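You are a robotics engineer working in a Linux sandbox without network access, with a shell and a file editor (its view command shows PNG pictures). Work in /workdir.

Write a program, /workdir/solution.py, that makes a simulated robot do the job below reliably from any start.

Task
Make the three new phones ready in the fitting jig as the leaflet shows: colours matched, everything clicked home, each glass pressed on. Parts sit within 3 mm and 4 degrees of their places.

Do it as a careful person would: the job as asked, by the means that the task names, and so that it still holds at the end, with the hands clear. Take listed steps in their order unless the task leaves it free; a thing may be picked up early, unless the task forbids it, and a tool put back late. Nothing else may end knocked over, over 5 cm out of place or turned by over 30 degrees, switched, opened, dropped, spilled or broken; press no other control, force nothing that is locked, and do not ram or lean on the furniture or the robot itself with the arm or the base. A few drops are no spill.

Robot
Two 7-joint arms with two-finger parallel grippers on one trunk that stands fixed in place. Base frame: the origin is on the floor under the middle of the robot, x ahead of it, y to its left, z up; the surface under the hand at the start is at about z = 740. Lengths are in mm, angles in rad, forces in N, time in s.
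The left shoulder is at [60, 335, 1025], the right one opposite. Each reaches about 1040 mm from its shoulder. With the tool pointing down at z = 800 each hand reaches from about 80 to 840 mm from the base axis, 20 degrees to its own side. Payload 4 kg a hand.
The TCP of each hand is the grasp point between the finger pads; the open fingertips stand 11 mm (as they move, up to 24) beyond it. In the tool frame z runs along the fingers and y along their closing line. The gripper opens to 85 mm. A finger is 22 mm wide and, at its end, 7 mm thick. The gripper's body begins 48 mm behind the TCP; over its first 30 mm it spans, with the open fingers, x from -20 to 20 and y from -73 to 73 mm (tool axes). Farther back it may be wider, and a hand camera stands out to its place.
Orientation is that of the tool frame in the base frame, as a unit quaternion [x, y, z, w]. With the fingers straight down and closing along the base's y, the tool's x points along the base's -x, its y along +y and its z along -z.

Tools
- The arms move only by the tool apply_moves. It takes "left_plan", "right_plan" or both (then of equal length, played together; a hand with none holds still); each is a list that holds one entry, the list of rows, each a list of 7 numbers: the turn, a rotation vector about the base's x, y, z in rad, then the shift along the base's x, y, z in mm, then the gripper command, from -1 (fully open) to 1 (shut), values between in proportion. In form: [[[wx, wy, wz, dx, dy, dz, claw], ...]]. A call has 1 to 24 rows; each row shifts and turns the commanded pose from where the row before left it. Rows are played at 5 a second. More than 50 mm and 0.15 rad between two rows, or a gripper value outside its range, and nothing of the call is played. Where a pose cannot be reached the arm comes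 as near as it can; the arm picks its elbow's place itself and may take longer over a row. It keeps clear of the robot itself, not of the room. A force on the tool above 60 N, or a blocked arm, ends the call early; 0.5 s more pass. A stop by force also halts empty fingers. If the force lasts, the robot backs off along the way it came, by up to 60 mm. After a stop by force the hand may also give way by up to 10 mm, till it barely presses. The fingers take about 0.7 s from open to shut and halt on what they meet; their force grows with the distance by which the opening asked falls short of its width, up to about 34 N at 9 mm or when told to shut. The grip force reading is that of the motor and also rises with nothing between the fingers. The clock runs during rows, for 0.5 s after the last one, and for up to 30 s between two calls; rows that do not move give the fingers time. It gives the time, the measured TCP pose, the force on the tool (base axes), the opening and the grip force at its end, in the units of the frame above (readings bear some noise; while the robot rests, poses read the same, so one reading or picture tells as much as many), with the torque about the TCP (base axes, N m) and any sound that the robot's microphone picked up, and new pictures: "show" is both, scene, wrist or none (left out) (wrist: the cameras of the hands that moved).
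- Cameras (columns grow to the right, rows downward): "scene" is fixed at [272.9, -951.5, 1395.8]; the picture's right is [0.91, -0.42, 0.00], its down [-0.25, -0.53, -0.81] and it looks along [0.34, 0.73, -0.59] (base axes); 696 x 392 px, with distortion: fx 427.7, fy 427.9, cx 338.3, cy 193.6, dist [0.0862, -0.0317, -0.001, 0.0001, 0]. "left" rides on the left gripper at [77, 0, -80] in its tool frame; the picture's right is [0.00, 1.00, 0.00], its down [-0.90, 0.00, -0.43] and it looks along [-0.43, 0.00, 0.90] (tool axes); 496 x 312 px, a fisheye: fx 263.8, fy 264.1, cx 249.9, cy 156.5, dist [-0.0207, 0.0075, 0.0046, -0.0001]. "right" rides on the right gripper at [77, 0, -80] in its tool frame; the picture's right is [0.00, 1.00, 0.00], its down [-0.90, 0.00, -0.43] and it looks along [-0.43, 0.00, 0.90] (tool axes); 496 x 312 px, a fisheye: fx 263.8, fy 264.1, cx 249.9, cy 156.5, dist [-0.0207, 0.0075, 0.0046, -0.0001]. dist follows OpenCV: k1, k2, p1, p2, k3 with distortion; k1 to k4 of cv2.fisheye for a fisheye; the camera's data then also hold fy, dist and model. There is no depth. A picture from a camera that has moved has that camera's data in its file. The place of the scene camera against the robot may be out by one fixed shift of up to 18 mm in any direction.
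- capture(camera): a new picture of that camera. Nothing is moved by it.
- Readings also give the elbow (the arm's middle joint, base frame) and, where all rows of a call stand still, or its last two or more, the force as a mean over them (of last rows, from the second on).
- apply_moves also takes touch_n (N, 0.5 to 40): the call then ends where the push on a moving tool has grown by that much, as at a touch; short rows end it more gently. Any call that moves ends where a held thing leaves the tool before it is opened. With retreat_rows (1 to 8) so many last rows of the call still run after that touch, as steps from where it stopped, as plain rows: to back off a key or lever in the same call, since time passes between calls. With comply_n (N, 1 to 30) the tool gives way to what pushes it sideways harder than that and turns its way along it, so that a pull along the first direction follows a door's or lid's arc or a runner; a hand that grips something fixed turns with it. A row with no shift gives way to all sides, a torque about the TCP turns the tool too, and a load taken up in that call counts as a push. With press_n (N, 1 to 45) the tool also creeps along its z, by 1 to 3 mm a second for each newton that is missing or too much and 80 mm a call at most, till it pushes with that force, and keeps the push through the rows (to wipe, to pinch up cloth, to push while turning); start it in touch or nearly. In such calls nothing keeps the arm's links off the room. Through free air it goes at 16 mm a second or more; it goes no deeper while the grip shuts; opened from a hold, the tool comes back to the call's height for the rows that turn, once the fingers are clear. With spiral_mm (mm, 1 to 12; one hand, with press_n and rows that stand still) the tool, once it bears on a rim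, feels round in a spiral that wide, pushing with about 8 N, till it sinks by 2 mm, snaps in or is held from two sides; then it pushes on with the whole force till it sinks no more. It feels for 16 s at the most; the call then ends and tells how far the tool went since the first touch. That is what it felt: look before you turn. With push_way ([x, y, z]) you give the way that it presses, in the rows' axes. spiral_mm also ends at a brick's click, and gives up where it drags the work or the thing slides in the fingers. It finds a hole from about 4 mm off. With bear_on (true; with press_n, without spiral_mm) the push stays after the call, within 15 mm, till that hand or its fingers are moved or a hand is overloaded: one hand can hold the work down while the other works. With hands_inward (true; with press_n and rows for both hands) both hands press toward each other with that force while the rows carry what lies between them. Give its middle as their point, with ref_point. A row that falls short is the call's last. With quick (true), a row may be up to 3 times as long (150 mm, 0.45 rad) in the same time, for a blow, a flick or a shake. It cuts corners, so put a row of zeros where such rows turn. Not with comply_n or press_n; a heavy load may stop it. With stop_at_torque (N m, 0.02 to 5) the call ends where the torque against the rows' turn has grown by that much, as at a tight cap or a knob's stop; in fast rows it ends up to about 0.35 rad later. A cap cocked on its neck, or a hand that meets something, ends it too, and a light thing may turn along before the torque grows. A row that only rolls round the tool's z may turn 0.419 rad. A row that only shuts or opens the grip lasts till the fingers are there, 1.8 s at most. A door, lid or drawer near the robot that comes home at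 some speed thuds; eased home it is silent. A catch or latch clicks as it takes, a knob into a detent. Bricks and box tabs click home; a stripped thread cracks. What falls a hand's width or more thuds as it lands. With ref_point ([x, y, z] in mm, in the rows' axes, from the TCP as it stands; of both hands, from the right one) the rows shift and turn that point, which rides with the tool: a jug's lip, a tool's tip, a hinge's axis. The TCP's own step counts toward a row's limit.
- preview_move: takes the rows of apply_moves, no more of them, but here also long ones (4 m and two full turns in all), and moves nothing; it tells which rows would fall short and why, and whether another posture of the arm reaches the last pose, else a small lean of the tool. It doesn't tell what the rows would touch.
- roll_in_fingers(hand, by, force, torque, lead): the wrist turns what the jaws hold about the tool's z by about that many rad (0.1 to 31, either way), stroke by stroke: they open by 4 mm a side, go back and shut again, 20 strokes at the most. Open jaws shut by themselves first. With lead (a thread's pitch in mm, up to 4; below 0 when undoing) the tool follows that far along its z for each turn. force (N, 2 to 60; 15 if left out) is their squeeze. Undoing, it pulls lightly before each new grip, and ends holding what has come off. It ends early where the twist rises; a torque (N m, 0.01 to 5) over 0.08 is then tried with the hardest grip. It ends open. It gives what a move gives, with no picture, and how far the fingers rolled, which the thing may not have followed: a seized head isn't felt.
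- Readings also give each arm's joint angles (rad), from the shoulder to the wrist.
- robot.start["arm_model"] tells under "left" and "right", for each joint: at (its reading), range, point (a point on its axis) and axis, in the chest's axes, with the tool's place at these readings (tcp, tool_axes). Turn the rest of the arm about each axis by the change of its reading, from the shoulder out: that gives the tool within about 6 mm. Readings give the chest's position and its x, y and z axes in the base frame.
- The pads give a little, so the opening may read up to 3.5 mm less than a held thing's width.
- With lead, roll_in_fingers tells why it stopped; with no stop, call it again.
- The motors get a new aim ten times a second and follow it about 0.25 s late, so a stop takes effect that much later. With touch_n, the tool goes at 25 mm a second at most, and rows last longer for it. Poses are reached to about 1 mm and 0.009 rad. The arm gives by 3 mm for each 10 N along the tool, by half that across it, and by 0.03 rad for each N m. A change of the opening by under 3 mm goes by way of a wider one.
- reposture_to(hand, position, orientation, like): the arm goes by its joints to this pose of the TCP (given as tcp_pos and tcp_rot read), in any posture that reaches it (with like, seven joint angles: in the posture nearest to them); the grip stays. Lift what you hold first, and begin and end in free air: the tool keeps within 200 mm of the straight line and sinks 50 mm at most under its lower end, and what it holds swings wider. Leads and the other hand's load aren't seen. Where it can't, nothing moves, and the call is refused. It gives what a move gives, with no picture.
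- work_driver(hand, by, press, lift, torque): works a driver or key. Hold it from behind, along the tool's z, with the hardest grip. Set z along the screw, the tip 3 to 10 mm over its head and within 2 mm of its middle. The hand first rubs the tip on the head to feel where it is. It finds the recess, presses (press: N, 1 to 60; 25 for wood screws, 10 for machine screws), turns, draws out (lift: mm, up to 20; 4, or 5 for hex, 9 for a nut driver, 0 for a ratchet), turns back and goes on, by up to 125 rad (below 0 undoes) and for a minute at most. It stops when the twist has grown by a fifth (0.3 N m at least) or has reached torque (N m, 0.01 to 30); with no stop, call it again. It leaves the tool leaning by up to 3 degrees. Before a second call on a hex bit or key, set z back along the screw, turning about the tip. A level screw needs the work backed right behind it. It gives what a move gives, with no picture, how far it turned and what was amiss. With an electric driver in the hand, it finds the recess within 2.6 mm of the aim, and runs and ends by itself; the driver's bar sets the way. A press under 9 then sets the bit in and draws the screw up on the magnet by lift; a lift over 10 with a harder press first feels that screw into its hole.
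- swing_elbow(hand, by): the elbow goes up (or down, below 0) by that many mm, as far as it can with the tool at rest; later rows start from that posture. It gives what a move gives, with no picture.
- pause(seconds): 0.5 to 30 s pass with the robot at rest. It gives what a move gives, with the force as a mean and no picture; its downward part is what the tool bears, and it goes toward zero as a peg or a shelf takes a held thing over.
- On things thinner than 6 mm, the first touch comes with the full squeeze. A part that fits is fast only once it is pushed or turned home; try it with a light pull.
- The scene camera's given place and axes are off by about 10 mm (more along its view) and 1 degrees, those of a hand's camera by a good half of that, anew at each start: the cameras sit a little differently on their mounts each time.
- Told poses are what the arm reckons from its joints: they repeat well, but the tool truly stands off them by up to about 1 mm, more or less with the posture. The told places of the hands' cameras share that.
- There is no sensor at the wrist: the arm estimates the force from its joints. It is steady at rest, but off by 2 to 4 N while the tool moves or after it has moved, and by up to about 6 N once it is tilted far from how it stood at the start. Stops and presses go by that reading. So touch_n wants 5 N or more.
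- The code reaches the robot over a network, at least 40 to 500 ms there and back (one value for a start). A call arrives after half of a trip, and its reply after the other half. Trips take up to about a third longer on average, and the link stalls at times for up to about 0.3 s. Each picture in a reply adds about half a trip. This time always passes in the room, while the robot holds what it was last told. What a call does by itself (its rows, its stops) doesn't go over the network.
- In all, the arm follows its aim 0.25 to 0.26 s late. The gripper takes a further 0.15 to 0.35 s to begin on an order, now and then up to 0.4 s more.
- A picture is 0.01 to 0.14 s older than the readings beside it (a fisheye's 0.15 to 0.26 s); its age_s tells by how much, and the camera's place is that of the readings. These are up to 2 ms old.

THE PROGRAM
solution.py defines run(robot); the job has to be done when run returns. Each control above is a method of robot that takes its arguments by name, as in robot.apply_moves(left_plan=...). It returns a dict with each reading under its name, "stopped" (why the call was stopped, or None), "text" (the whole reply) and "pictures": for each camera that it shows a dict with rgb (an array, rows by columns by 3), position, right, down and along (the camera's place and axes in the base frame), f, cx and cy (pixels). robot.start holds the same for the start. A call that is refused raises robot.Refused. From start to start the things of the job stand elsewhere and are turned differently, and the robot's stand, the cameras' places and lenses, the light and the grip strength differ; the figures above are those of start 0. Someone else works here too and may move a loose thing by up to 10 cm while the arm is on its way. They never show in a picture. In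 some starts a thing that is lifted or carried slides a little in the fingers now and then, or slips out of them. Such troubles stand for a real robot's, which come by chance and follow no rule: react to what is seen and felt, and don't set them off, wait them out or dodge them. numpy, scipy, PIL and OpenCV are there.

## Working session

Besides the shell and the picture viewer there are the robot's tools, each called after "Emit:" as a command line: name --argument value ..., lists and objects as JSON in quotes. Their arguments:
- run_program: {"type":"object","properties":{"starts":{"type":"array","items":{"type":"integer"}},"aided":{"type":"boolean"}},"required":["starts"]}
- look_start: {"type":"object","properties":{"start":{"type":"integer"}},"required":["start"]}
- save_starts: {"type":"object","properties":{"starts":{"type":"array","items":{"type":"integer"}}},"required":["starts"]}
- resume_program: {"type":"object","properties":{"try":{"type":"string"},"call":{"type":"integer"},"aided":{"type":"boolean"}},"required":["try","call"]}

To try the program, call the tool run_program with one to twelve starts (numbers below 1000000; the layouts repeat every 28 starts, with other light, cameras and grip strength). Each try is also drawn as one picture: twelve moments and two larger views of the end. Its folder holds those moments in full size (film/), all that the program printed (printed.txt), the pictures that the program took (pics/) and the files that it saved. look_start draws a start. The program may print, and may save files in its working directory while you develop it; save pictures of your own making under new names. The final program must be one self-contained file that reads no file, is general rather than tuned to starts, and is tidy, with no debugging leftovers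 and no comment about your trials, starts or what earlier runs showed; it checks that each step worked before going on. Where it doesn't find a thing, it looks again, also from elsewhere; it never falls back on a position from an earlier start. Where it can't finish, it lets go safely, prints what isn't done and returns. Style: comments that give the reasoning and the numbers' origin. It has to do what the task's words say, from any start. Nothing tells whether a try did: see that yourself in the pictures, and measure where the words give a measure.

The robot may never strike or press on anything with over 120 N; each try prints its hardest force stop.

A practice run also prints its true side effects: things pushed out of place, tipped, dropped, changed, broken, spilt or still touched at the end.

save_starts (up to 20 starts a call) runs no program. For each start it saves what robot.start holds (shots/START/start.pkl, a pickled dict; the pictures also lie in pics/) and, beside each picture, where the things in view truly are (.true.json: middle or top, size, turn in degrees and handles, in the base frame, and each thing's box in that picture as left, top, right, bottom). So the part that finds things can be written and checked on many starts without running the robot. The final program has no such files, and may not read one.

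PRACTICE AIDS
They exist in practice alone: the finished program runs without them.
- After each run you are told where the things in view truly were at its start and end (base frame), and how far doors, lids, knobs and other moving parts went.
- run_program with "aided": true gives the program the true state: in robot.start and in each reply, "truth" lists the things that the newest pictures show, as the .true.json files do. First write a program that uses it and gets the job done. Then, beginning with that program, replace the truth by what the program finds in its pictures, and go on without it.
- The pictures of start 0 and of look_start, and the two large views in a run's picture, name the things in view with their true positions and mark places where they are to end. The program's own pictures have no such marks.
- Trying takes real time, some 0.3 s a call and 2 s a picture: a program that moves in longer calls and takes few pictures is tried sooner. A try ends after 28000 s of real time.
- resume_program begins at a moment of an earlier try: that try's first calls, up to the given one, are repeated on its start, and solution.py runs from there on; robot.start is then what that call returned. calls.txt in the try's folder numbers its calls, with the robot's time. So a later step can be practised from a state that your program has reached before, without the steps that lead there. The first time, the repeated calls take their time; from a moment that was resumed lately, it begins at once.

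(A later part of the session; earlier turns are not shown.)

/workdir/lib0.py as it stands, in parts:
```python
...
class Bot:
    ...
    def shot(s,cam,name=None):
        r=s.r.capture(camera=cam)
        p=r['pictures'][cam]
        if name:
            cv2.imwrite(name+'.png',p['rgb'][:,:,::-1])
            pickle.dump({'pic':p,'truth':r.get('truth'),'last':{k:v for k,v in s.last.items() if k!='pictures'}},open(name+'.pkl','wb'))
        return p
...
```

View /workdir/v/a.png

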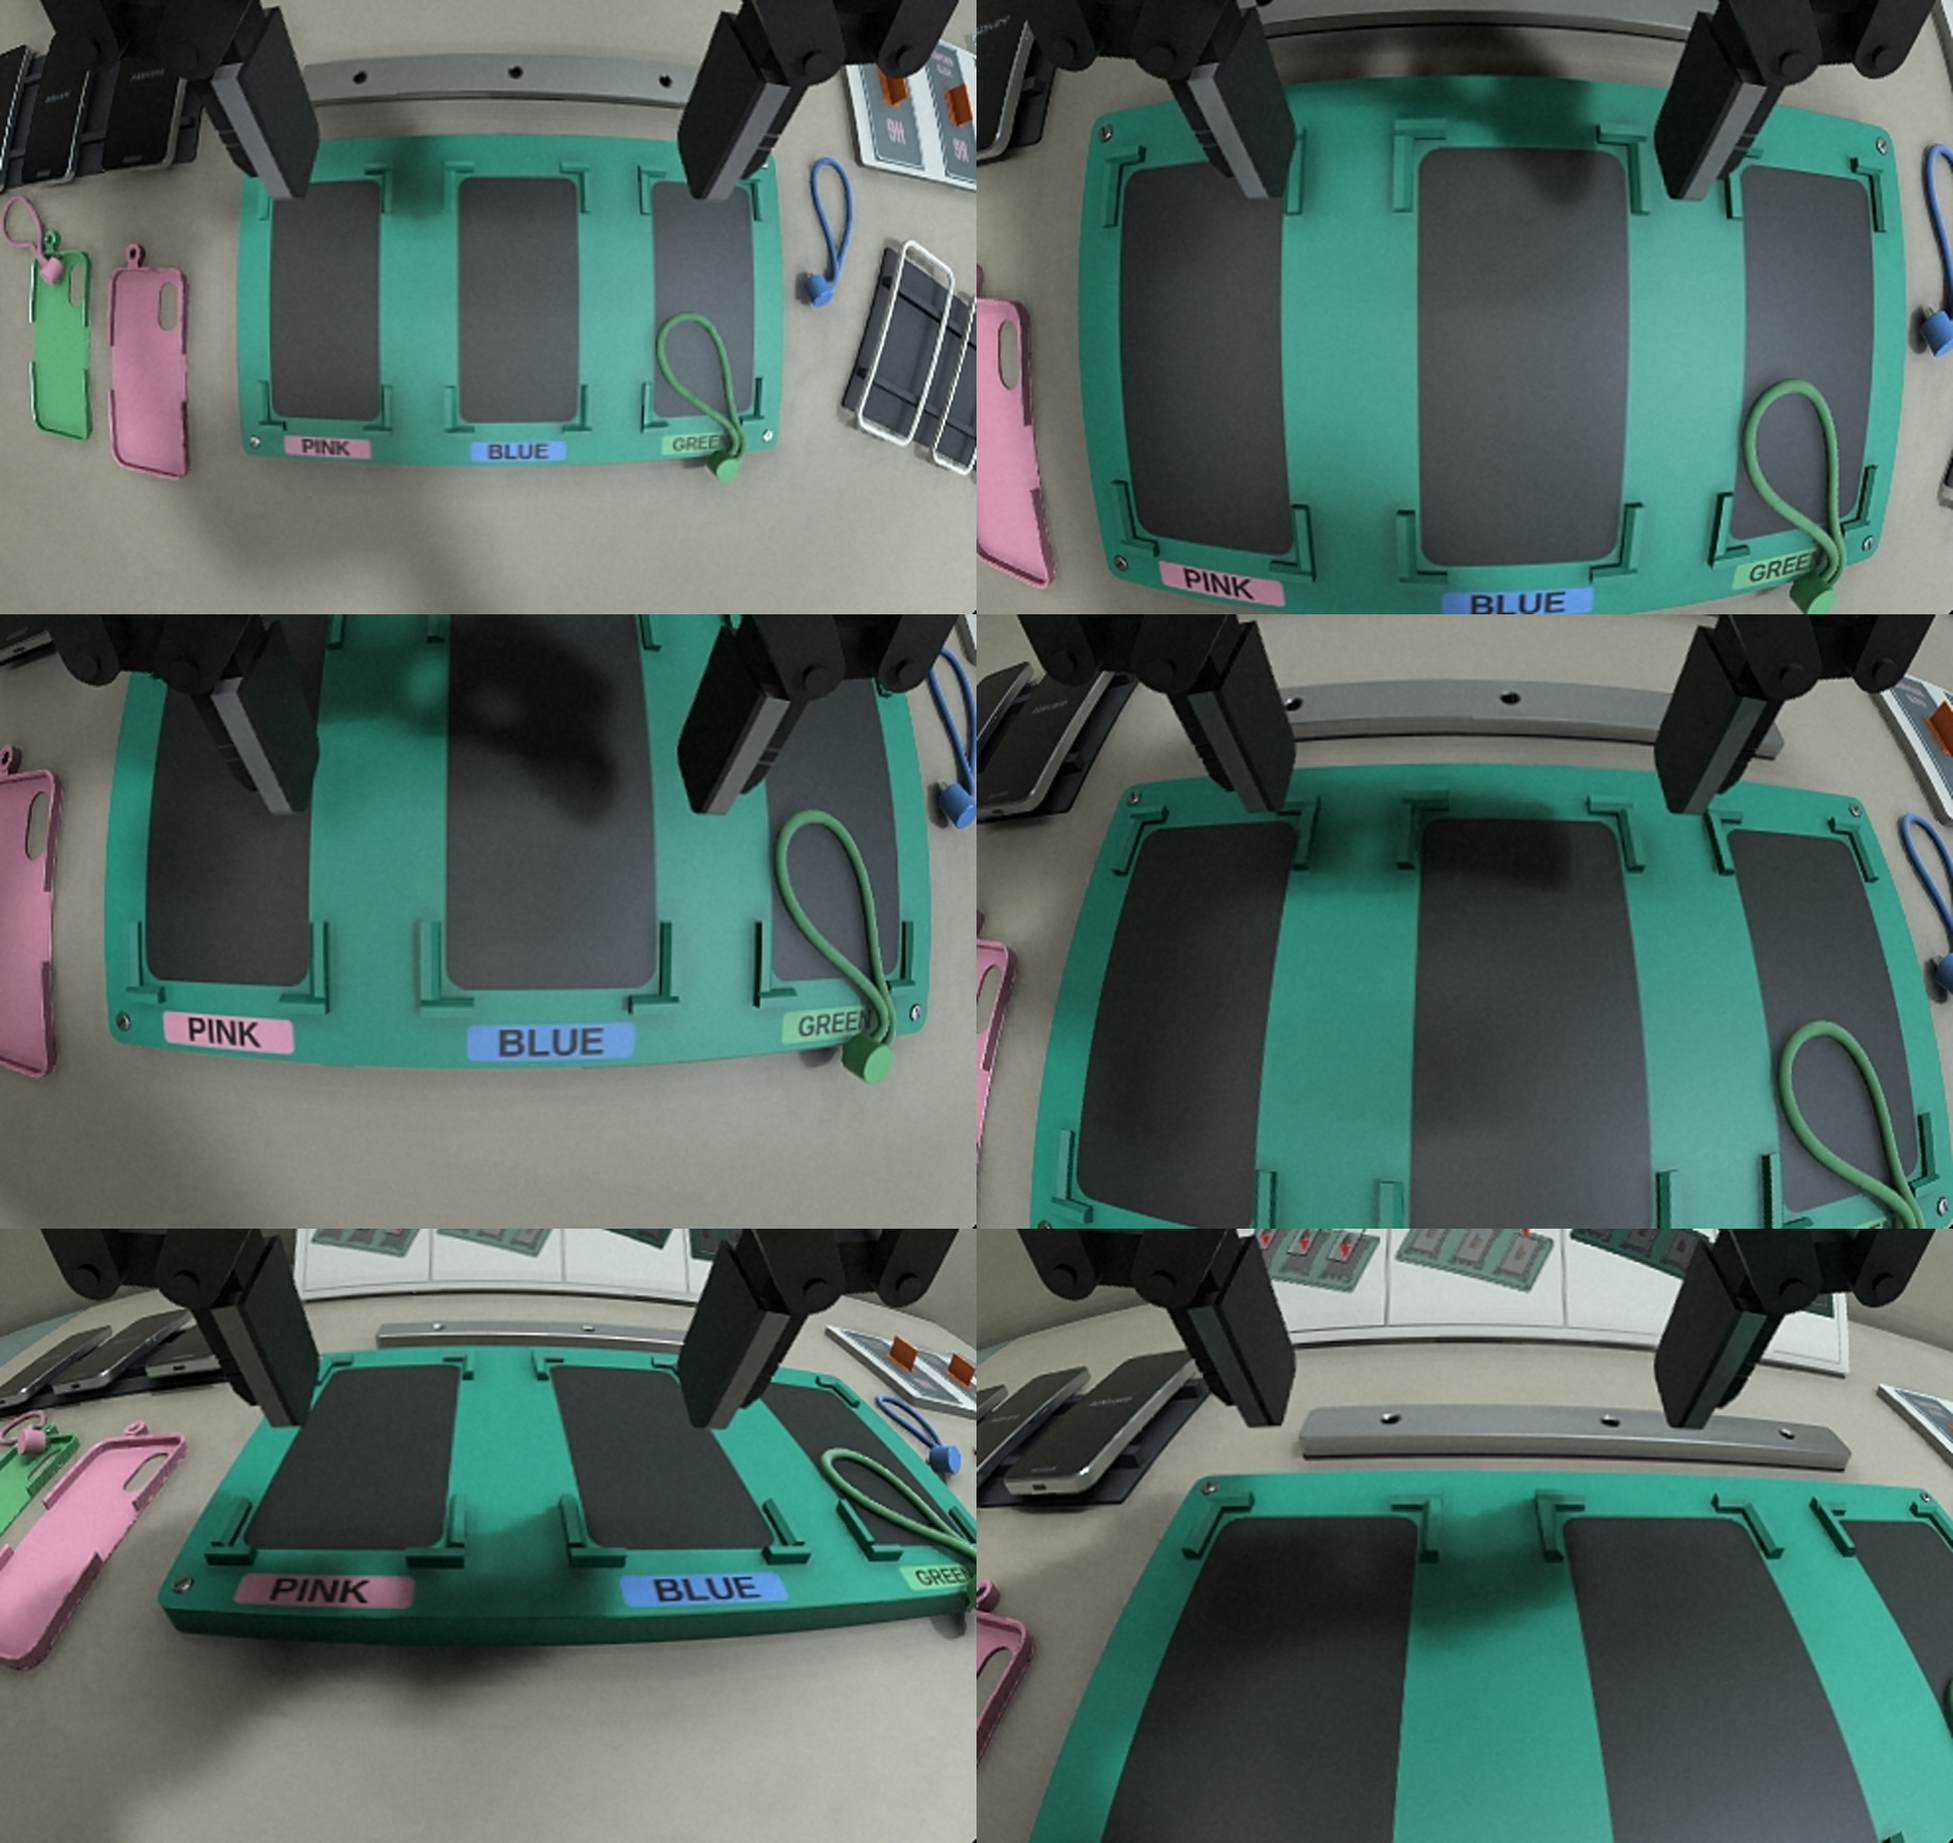

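View /workdir/v/b.png

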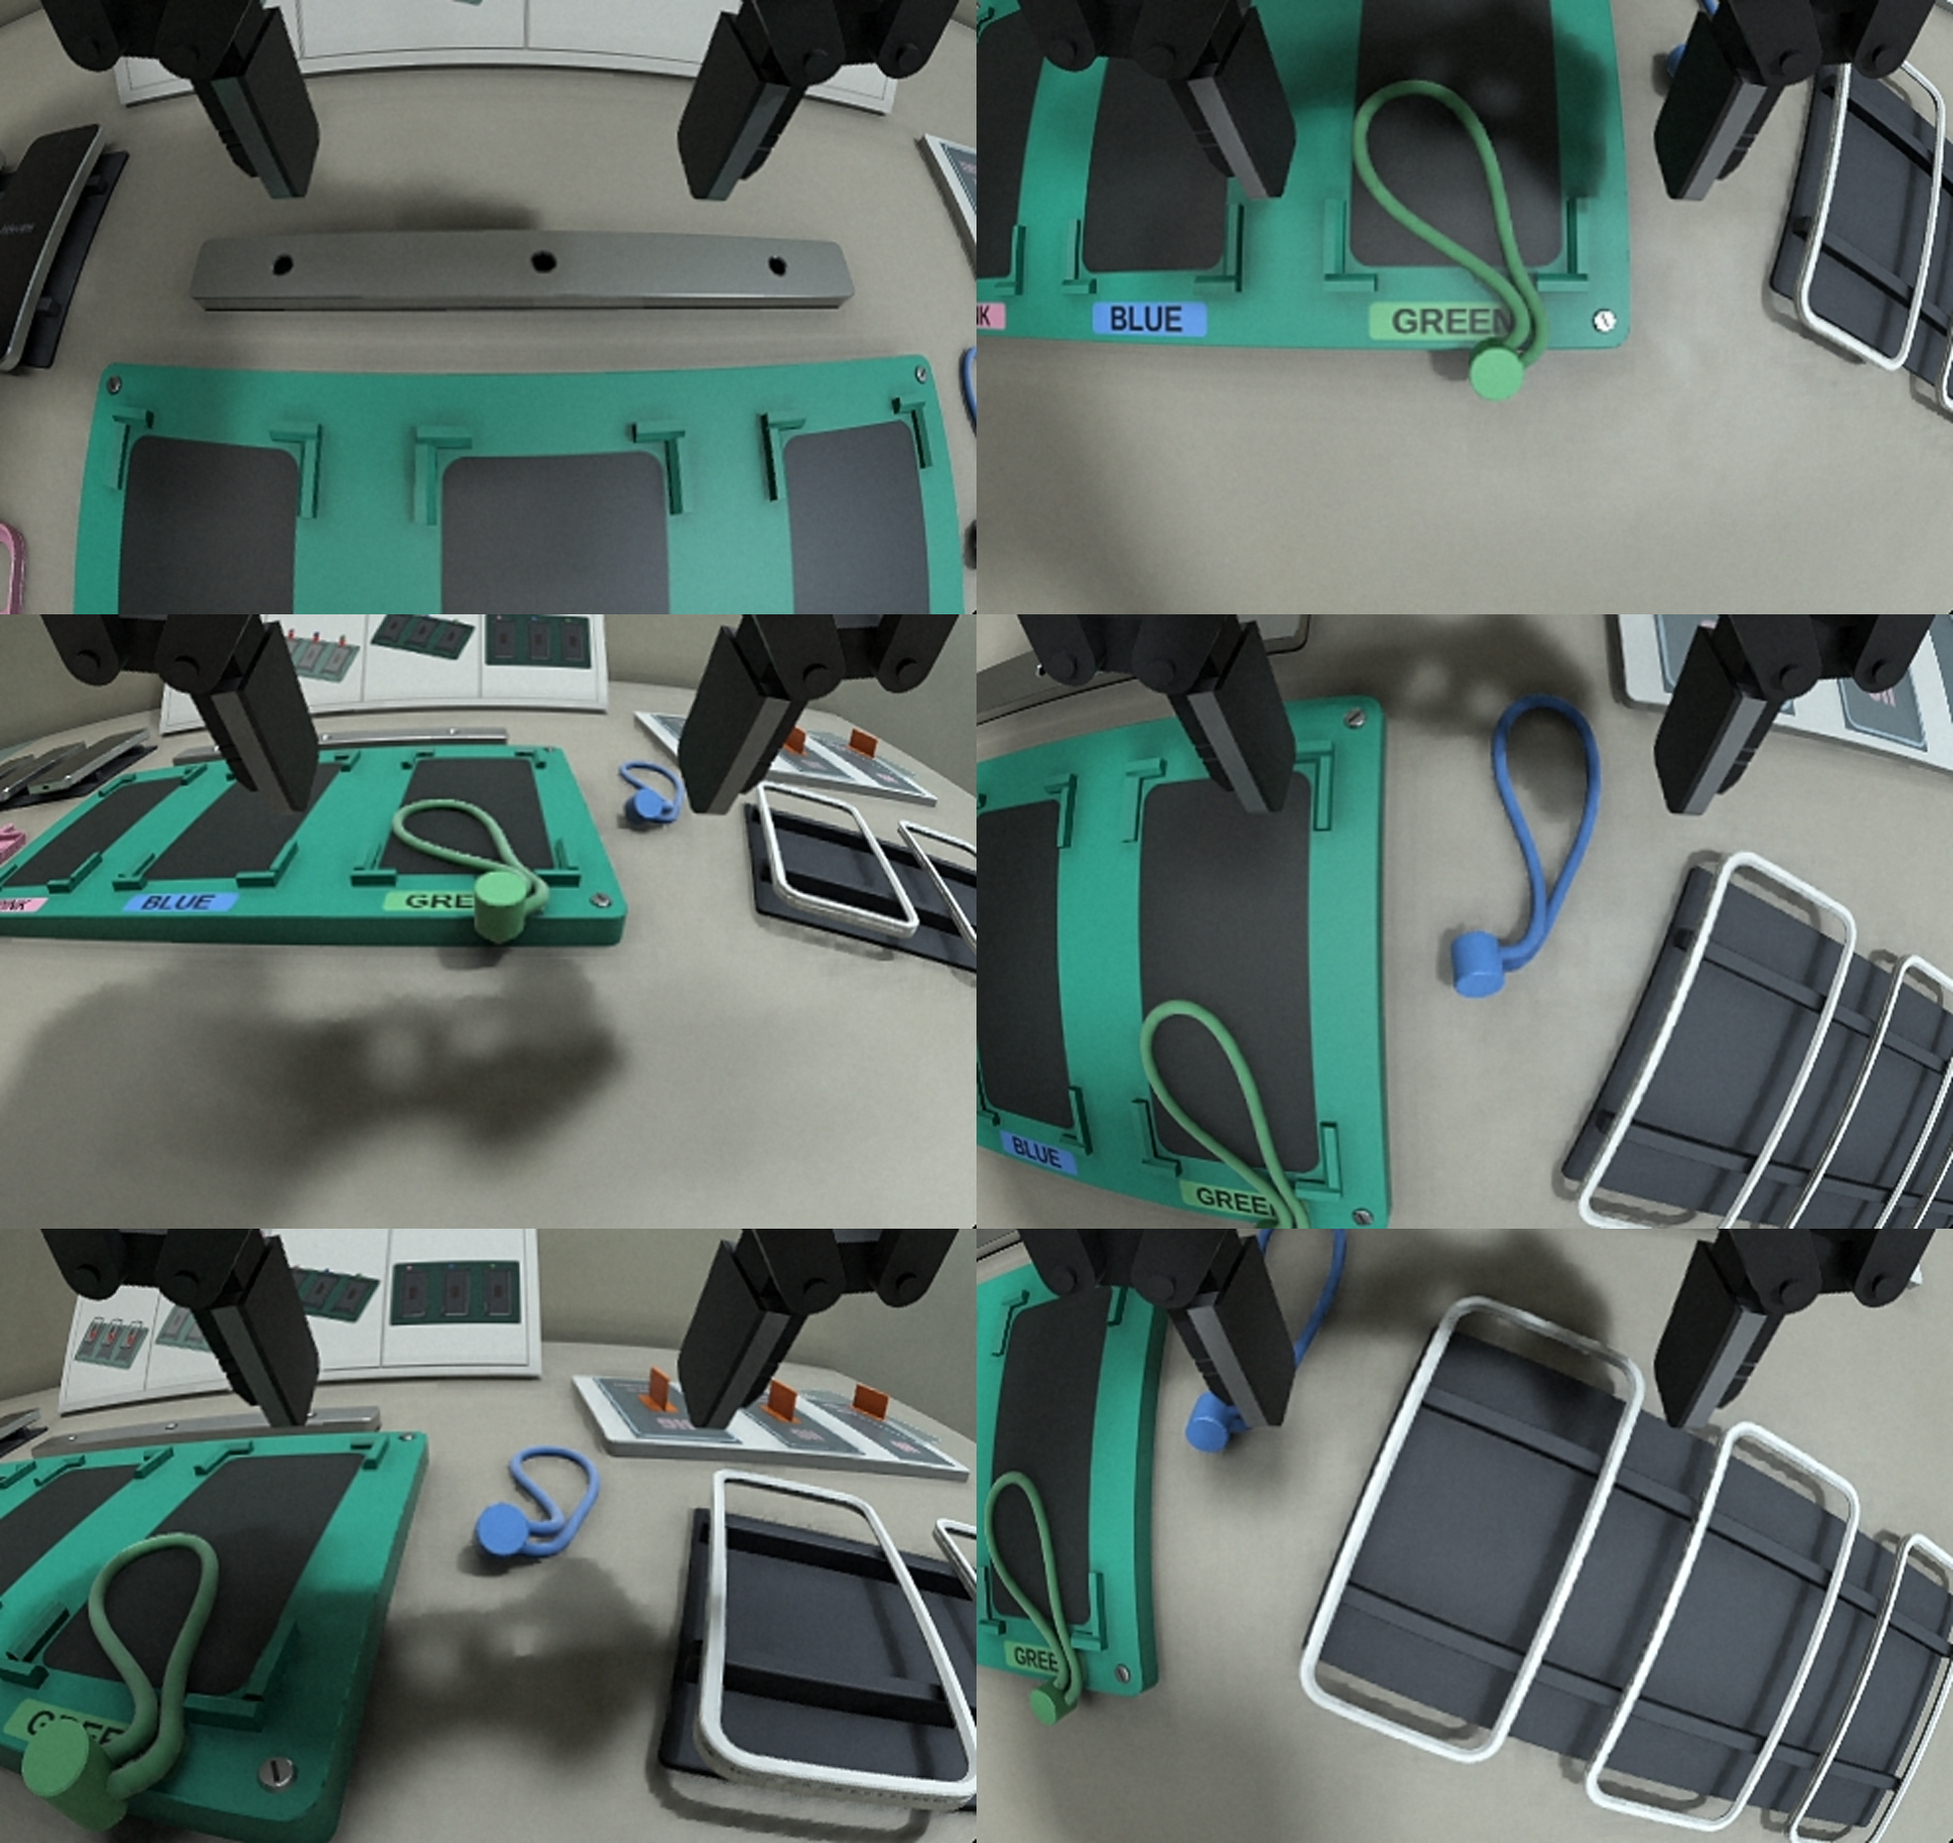

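View /workdir/v/c.png

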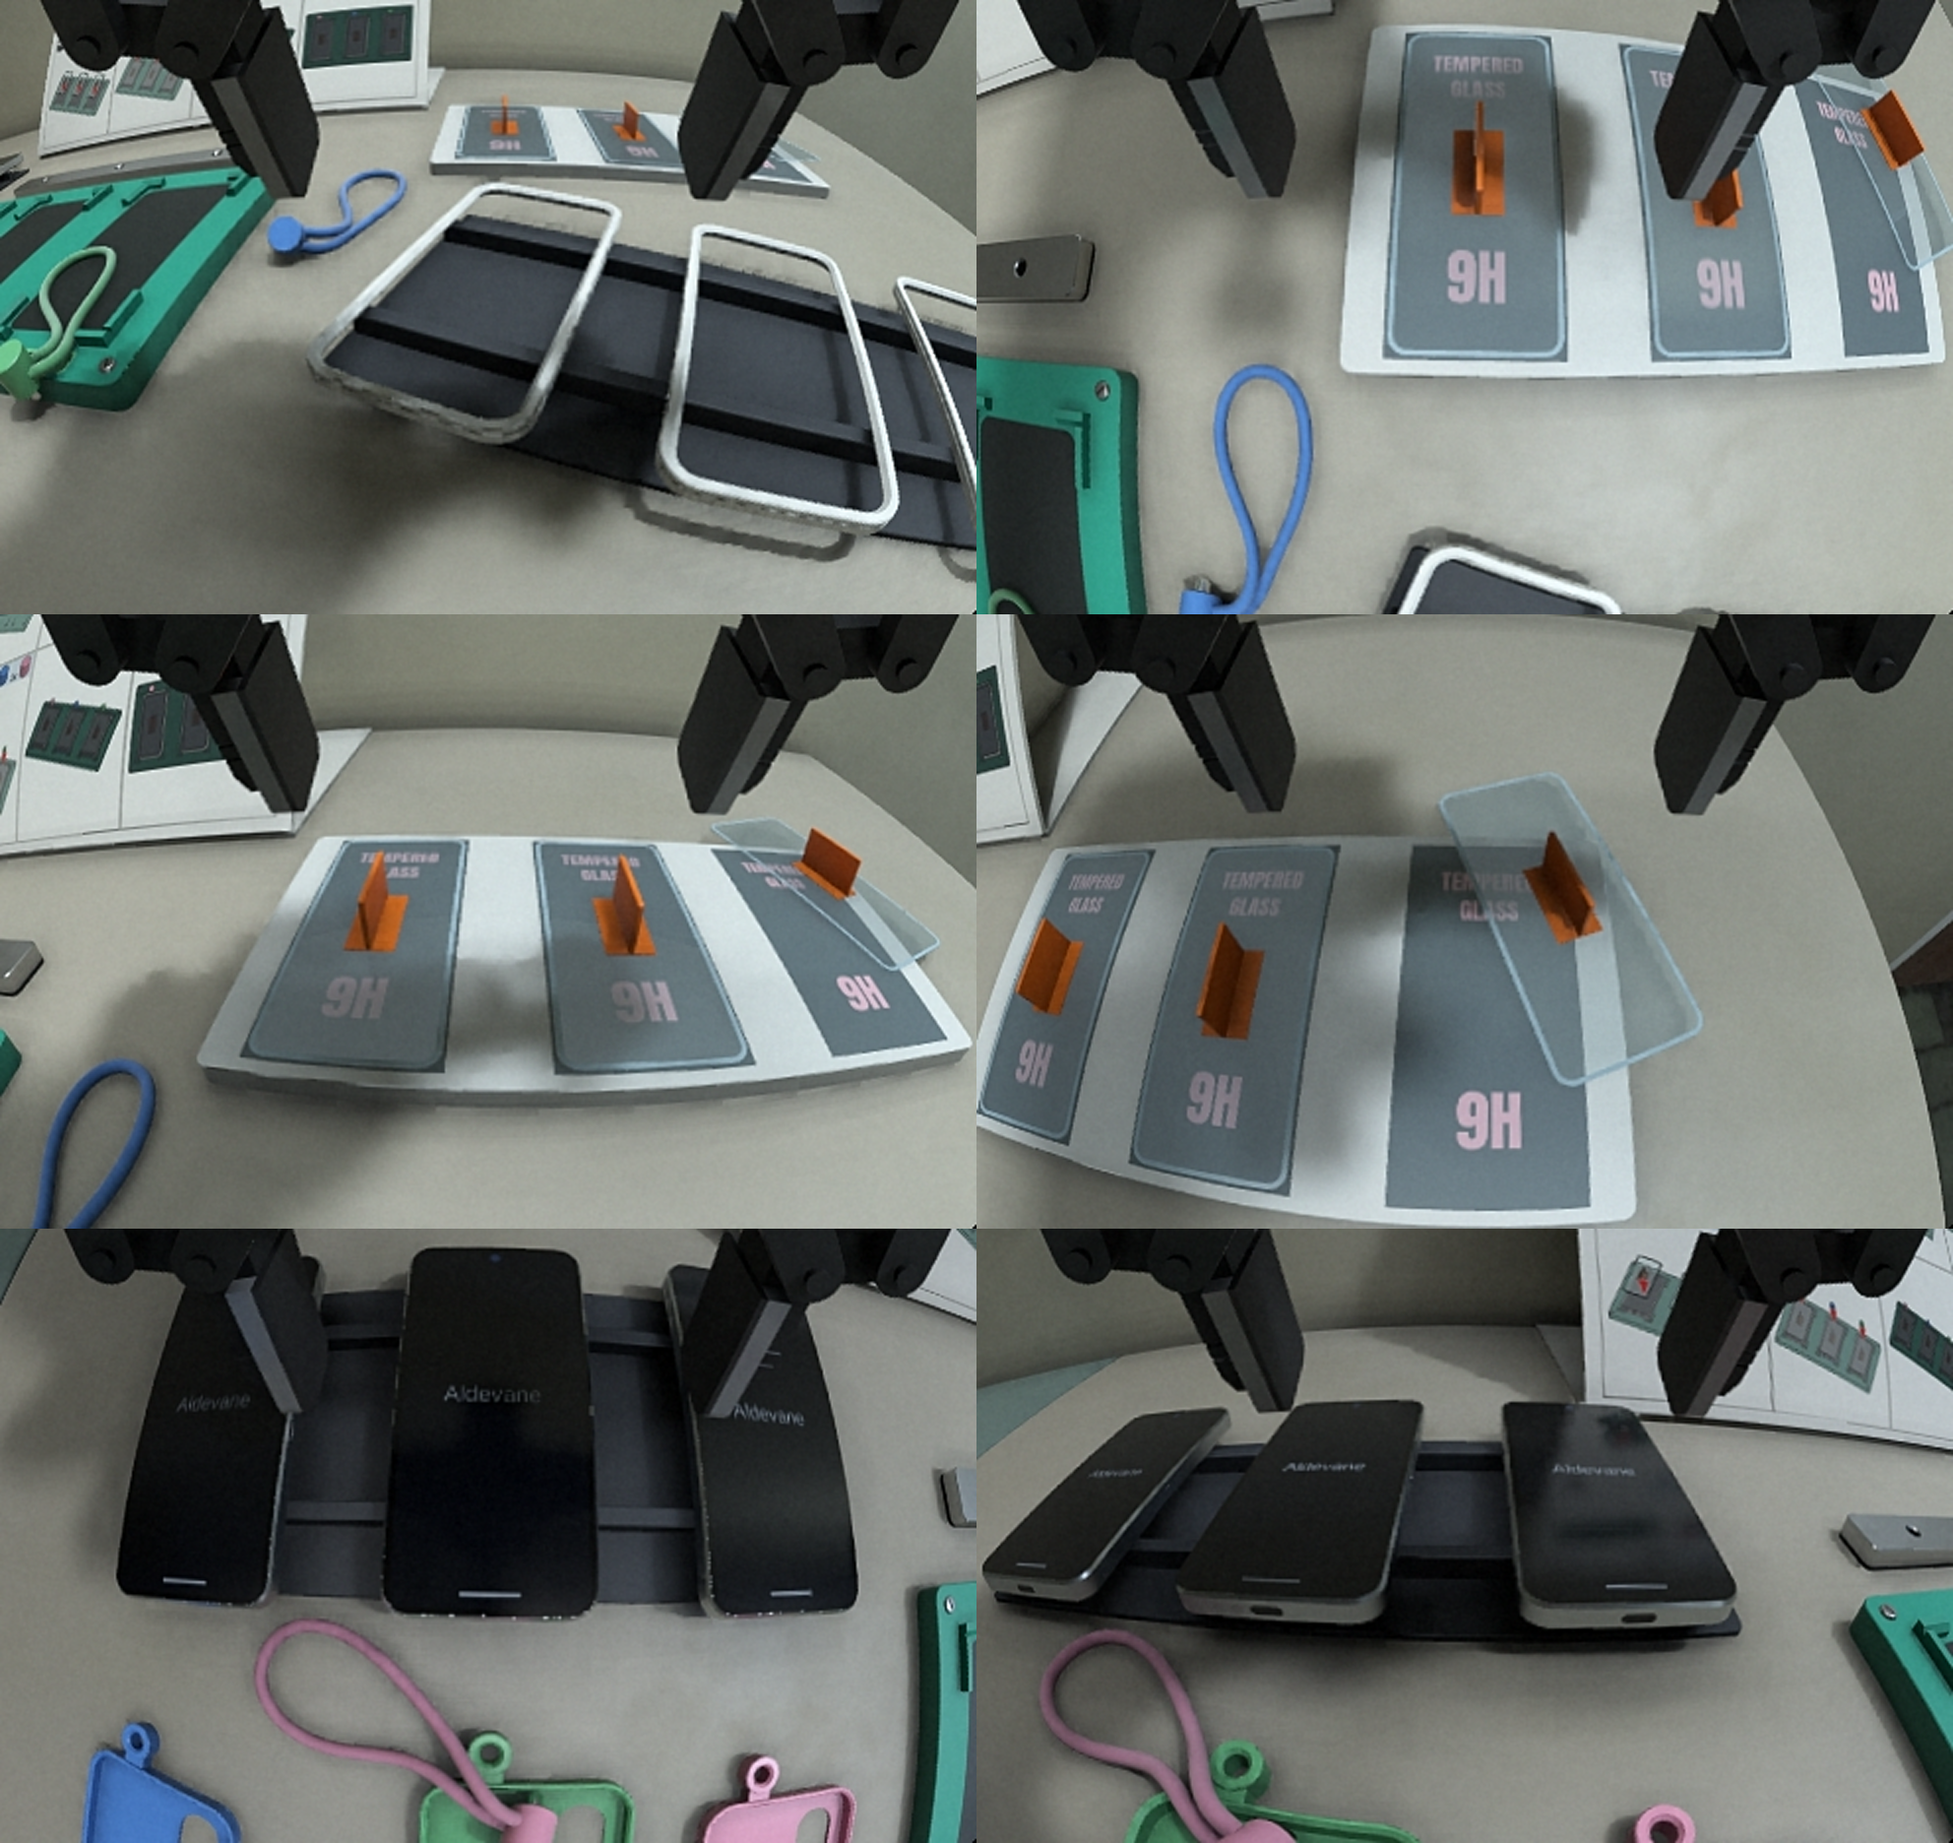

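View /workdir/v/d.png

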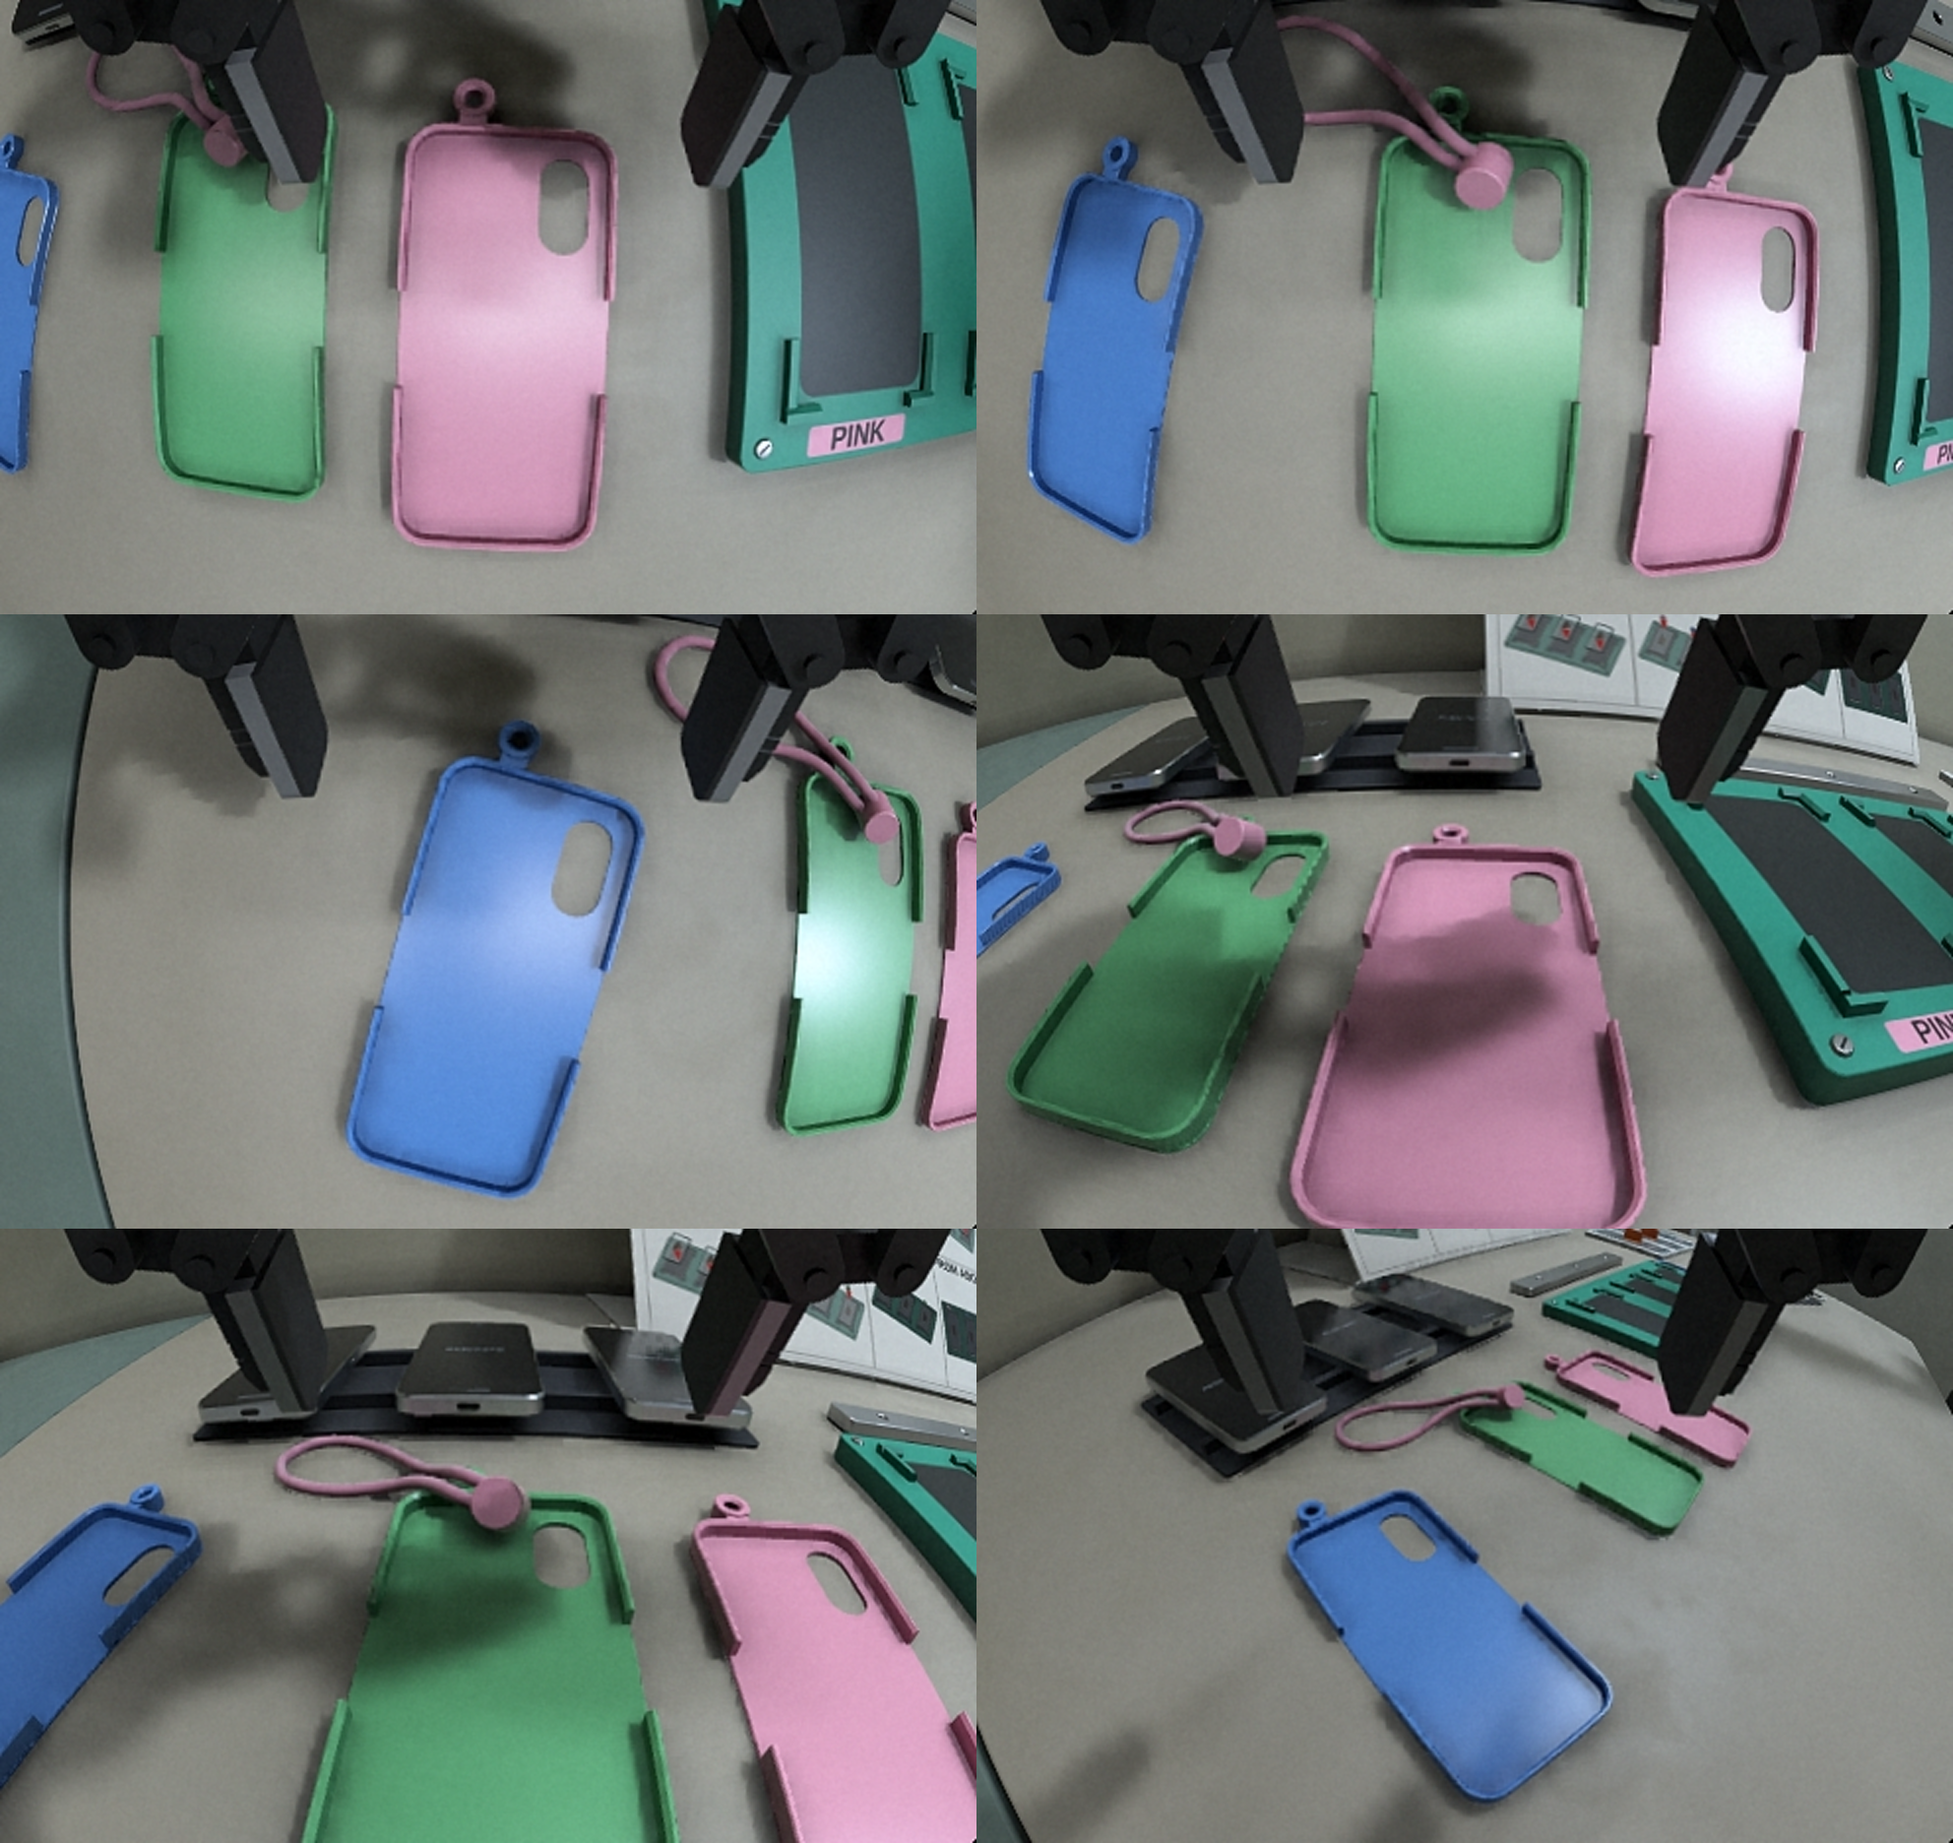

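```bash
cd /workdir; python3 - <<'E'
import json,glob
for s in range(20):
    seen={}
    for c in ['scene','left','right']:
        for t in json.load(open(f'shots/{s}/pics/000_{c}.true.json'))['things']:
            seen[(t['name'],tuple(t['centre']))]=t
    def f(n): return ' '.join('(%d,%d,%d y%d t%d)'%(*seen[k]['centre'],seen[k]['yaw'],seen[k]['tilt']) for k in sorted(seen) if k[0]==n)
    def g(n): return ' '.join('(%d,%d y%d%s)'%(*seen[k]['centre'][:2],seen[k]['yaw'],' t%d'%seen[k]['tilt'] if seen[k]['tilt'] else '') for k in sorted(seen) if k[0]==n)
    print(s,'BTN',f('strap button'),'GL',f('screen glass'))
    print('    CASE',g('compact case'),'PH',g('compact phone'),'BU',g('front bumper'), [ (k,seen[k]['size']) for k in seen if k[0] in('strap holder','phone rest')])
E
cat > geo.py <<'E'
import numpy as np, cv2, pickle
def cam(p):
    R=np.array([p['right'],p['down'],p['along']],float)
    u,_,vt=np.linalg.svd(R); R=u@vt
    return R,np.array(p['position'],float)
def project(p,X,RC=None):
    R,C=RC or cam(p)
    q=(np.asarray(X,float)-C)@R.T
    k=p['dist']
    if p['model']=='fisheye':
        r=np.hypot(q[...,0],q[...,1])+1e-9
        th=np.arctan2(r,q[...,2]); t2=th*th
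        d=th*(1+t2*(k[0]+t2*(k[1]+t2*(k[2]+t2*k[3]))))/r
        x,y=q[...,0]*d,q[...,1]*d
    else:
        a,b=q[...,0]/q[...,2],q[...,1]/q[...,2]; r2=a*a+b*b
        d=1+r2*(k[0]+r2*(k[1]+r2*k[4]))
        x=a*d+2*k[2]*a*b+k[3]*(r2+2*a*a); y=b*d+k[2]*(r2+2*b*b)+2*k[3]*a*b
    return np.stack([p['f']*x+p['cx'],p['fy']*y+p['cy']],-1)
def ortho(p,x0,x1,y0,y1,z,res,RC=None):
    xs=np.arange(x1,x0,-res); ys=np.arange(y1,y0,-res)
    X=np.stack(np.broadcast_arrays(xs[:,None],ys[None,:],z),-1)
    uv=project(p,X,RC).astype(np.float32)
    return cv2.remap(p['rgb'],uv[...,0],uv[...,1],cv2.INTER_CUBIC)
E
python3 - <<'E'
import sys; sys.path.insert(0,'/workdir')
from geo import *
ims=[]
for s in range(20):
    d=pickle.load(open(f'/workdir/shots/{s}/start.pkl','rb'))
    o=ortho(d['pictures']['right'],400,850,-420,330,748,1.5)
    cv2.putText(o,str(s),(5,25),0,0.9,(255,255,0),2)
    ims.append(o)
M=np.vstack([np.hstack(ims[i:i+4]) for i in range(0,20,4)])
cv2.imwrite('/workdir/v/a.png',M[:,:,::-1])
E
```

```text
0 BTN (483,-225,755 y-146 t9) (579,-292,747 y164 t53) (594,190,749 y-43 t53) GL (721,-462,757 y-91 t0) (722,-382,757 y-91 t0) (756,-567,757 y-71 t0)
    CASE (536,108 y-93) (542,322 y-106) (550,192 y-92) PH (712,112 y-91) (713,200 y-91) (715,288 y-91) BU (475,-540 y-112) (509,-457 y-112) (543,-374 y-112) []
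1 BTN (510,43,750 y-129 t10) (719,-97,747 y153 t53) (785,-191,750 y-46 t7) GL (753,-482,757 y136 t7) (762,-358,757 y-94 t0) (768,-278,757 y-94 t0)
    CASE (558,355 y-103) (568,233 y-81) (604,136 y-86) PH (762,147 y-90) (762,235 y-90) (762,323 y-90) BU (440,-426 y-111) (471,-342 y-111) (503,-258 y-111) []
2 BTN (454,113,750 y71 t1) (667,127,750 y37 t12) (670,-128,750 y-49 t6) GL (608,-522,749 y-71 t0) (710,-250,757 y-88 t0) (767,-465,755 y137 t6)
    CASE (522,295 y-86) (549,406 y-73) (554,193 y-88) PH (712,197 y-90) (712,285 y-90) (712,373 y-90) BU (564,-412 y-90) (564,-322 y-90) (564,-232 y-90) []
3 BTN (434,175,747 y-48 t90) (668,-7,750 y110 t16) (769,95,750 y151 t2) GL (691,-144,757 y-178 t0) (696,-280,757 y67 t0) (720,-396,749 y-67 t0)
    CASE (491,424 y-94) (544,521 y-87) (554,293 y-88) PH (711,482 y-87) (716,394 y-87) (720,306 y-87) BU (465,-317 y-110) (496,-233 y-110) (528,-149 y-110) []
4 BTN (518,169,752 y-56 t5) (528,-155,748 y-17 t52) (710,-16,756 y42 t1) GL (766,-318,757 y-92 t0) (769,-238,757 y-92 t0) (818,-442,757 y36 t8)
    CASE (545,199 y-83) (556,380 y-88) (585,297 y-89) PH (755,187 y-95) (763,274 y-95) (772,362 y-95) BU (571,-256 y-83) (582,-345 y-83) (592,-434 y-83) []
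5 BTN (509,15,750 y122 t1) (526,-106,747 y53 t90) (640,161,751 y-142 t0) GL (743,-199,757 y85 t0) (758,-488,749 y-77 t0) (845,-361,754 y-162 t6)
    CASE (524,414 y-59) (586,300 y-92) (604,193 y-88) PH (755,233 y-90) (755,321 y-90) (756,409 y-90) BU (482,-398 y-113) (517,-315 y-113) (551,-232 y-113) []
6 BTN (539,225,750 y-159 t1) (754,-71,750 y-112 t12) (756,-137,747 y-91 t53) GL (712,-315,757 y-90 t0) (712,-235,757 y-90 t0) (730,-477,749 y104 t0)
    CASE (436,307 y-79) (440,192 y-85) (514,418 y-80) PH (710,364 y-90) (711,188 y-90) (711,276 y-90) BU (504,-340 y-90) (504,-250 y-90) (505,-430 y-90) []
7 BTN (380,60,750 y-5 t1) (431,-12,750 y-107 t0) (663,-183,754 y-35 t17) GL (715,-507,754 y-106 t7) (720,-280,757 y-91 t0) (728,-391,757 y8 t0)
    CASE (494,247 y-80) (534,358 y-80) (554,143 y-88) PH (709,182 y-91) (711,270 y-91) (713,358 y-91) BU (396,-215 y-70) (427,-300 y-70) (458,-384 y-70) []
8 BTN (377,118,750 y24 t0) (667,33,750 y-167 t8) (765,-72,747 y-112 t53) GL (679,-432,757 y164 t0) (704,-203,757 y94 t14) (792,-437,755 y-99 t5)
    CASE (458,306 y-105) (552,415 y-81) (560,205 y-88) PH (712,197 y-90) (712,285 y-90) (712,373 y-90) BU (536,-434 y-95) (543,-344 y-95) (550,-255 y-95) [(('phone rest', (712.0, 285.0, 745.0)), [250.0, 110.0, 11.0])]
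9 BTN (416,150,750 y15 t0) (421,-148,750 y21 t1) (452,45,750 y-160 t1) GL (700,-190,758 y-163 t1) (708,-478,749 y90 t0) (730,-342,757 y86 t0)
    CASE (492,375 y-91) (554,193 y-88) (562,280 y-87) PH (710,413 y-89) (712,325 y-89) (713,237 y-89) BU (440,-424 y-110) (470,-339 y-110) (501,-254 y-110) []
10 BTN (527,-153,750 y-53 t17) (532,120,749 y-24 t52) (810,-275,750 y54 t1) GL (752,-343,757 y-87 t0) (756,-423,757 y-87 t0) (838,-535,756 y87 t7)
    CASE (577,215 y-72) (587,103 y-93) (610,326 y-89) PH (771,190 y-89) (771,278 y-89) (772,102 y-89) BU (566,-534 y-99) (580,-445 y-99) (594,-356 y-99) []
11 BTN (491,-57,750 y16 t1) (546,98,751 y171 t7) (716,-104,750 y-24 t9) GL (745,-338,757 y-88 t0) (762,-257,757 y79 t0) (785,-458,757 y-98 t0)
    CASE (535,324 y-83) (595,136 y-85) (595,223 y-89) PH (762,147 y-90) (762,235 y-90) (762,323 y-90) BU (495,-439 y-112) (528,-355 y-112) (562,-271 y-112) []
12 BTN (391,225,750 y-85 t1) (427,71,750 y-179 t1) (471,-51,750 y-144 t10) GL (612,-539,749 y-96 t0) (719,-270,757 y-90 t0) (802,-482,754 y116 t10)
    CASE (494,410 y-100) (549,195 y-88) (554,285 y-90) PH (717,206 y-90) (717,294 y-90) (717,382 y-90) BU (403,-236 y-62) (445,-316 y-62) (487,-395 y-62) []
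13 BTN (411,13,750 y17 t0) (475,-122,750 y42 t1) (878,-279,750 y-177 t1) GL (685,-477,755 y169 t5) (685,-318,757 y145 t0) (690,-213,757 y-89 t0)
    CASE (501,394 y-65) (558,198 y-90) (559,285 y-90) PH (716,202 y-91) (718,290 y-91) (719,378 y-91) BU (454,-258 y-77) (474,-346 y-77) (494,-434 y-77) []
14 BTN (632,-246,750 y-43 t0) (729,36,754 y-1 t6) (816,-161,750 y26 t2) GL (683,-499,749 y85 t0) (740,-390,757 y-11 t0) (753,-249,757 y101 t0)
    CASE (571,384 y-93) (575,280 y-89) (585,195 y-86) PH (762,197 y-90) (762,285 y-90) (762,373 y-90) BU (474,-414 y-106) (498,-327 y-106) (523,-240 y-106) [(('phone rest', (762.0, 285.0, 745.0)), [250.0, 110.0, 11.0])]
15 BTN (479,343,752 y-110 t1) (613,169,750 y-169 t5) (744,-157,750 y-56 t6) GL (580,-574,749 y-85 t0) (706,-287,757 y69 t0) (738,-440,757 y84 t0)
    CASE (445,354 y-70) (486,146 y-93) (503,243 y-91) PH (720,139 y-92) (723,227 y-92) (726,315 y-92) BU (420,-250 y-62) (463,-330 y-62) (505,-409 y-62) []
16 BTN (468,33,750 y-176 t0) (488,-67,747 y-130 t90) (740,54,748 y95 t51) GL (754,-447,757 y-89 t0) (766,-320,757 y146 t7) (805,-563,757 y-12 t0)
    CASE (497,291 y-83) (550,201 y-91) (613,95 y-84) PH (762,315 y-89) (763,227 y-89) (764,139 y-89) BU (481,-523 y-99) (494,-434 y-99) (508,-345 y-99) []
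17 BTN (553,141,749 y76 t52) (555,90,755 y10 t17) (619,130,750 y179 t0) GL (699,-396,757 y-91 t0) (700,-316,757 y-91 t0) (775,-493,756 y-87 t6)
    CASE (474,237 y-100) (505,355 y-106) (519,145 y-90) PH (712,147 y-90) (712,235 y-90) (712,323 y-90) BU (406,-263 y-68) (440,-347 y-68) (473,-430 y-68) []
18 BTN (556,174,749 y-138 t52) (650,251,747 y88 t90) GL (745,-214,758 y-13 t1) (765,-335,757 y-90 t0) (830,-487,749 y-47 t0)
    CASE (522,393 y-97) (588,286 y-82) (611,189 y-89) PH (758,374 y-87) (762,286 y-87) (766,199 y-87) BU (529,-409 y-103) (549,-321 y-103) (568,-233 y-103) [(('strap holder', (745.0, -35.0, 745.0)), [240.0, 24.0, 10.0])]
19 BTN (469,131,752 y-62 t2) (639,238,749 y72 t51) (801,-220,750 y-82 t12) GL (746,-389,757 y-90 t0) (756,-304,757 y75 t0) (810,-529,754 y-46 t11)
    CASE (484,354 y-112) (529,142 y-88) (599,238 y-91) PH (761,354 y-88) (765,266 y-88) (768,178 y-88) BU (509,-487 y-96) (518,-397 y-96) (526,-308 y-96) []
```

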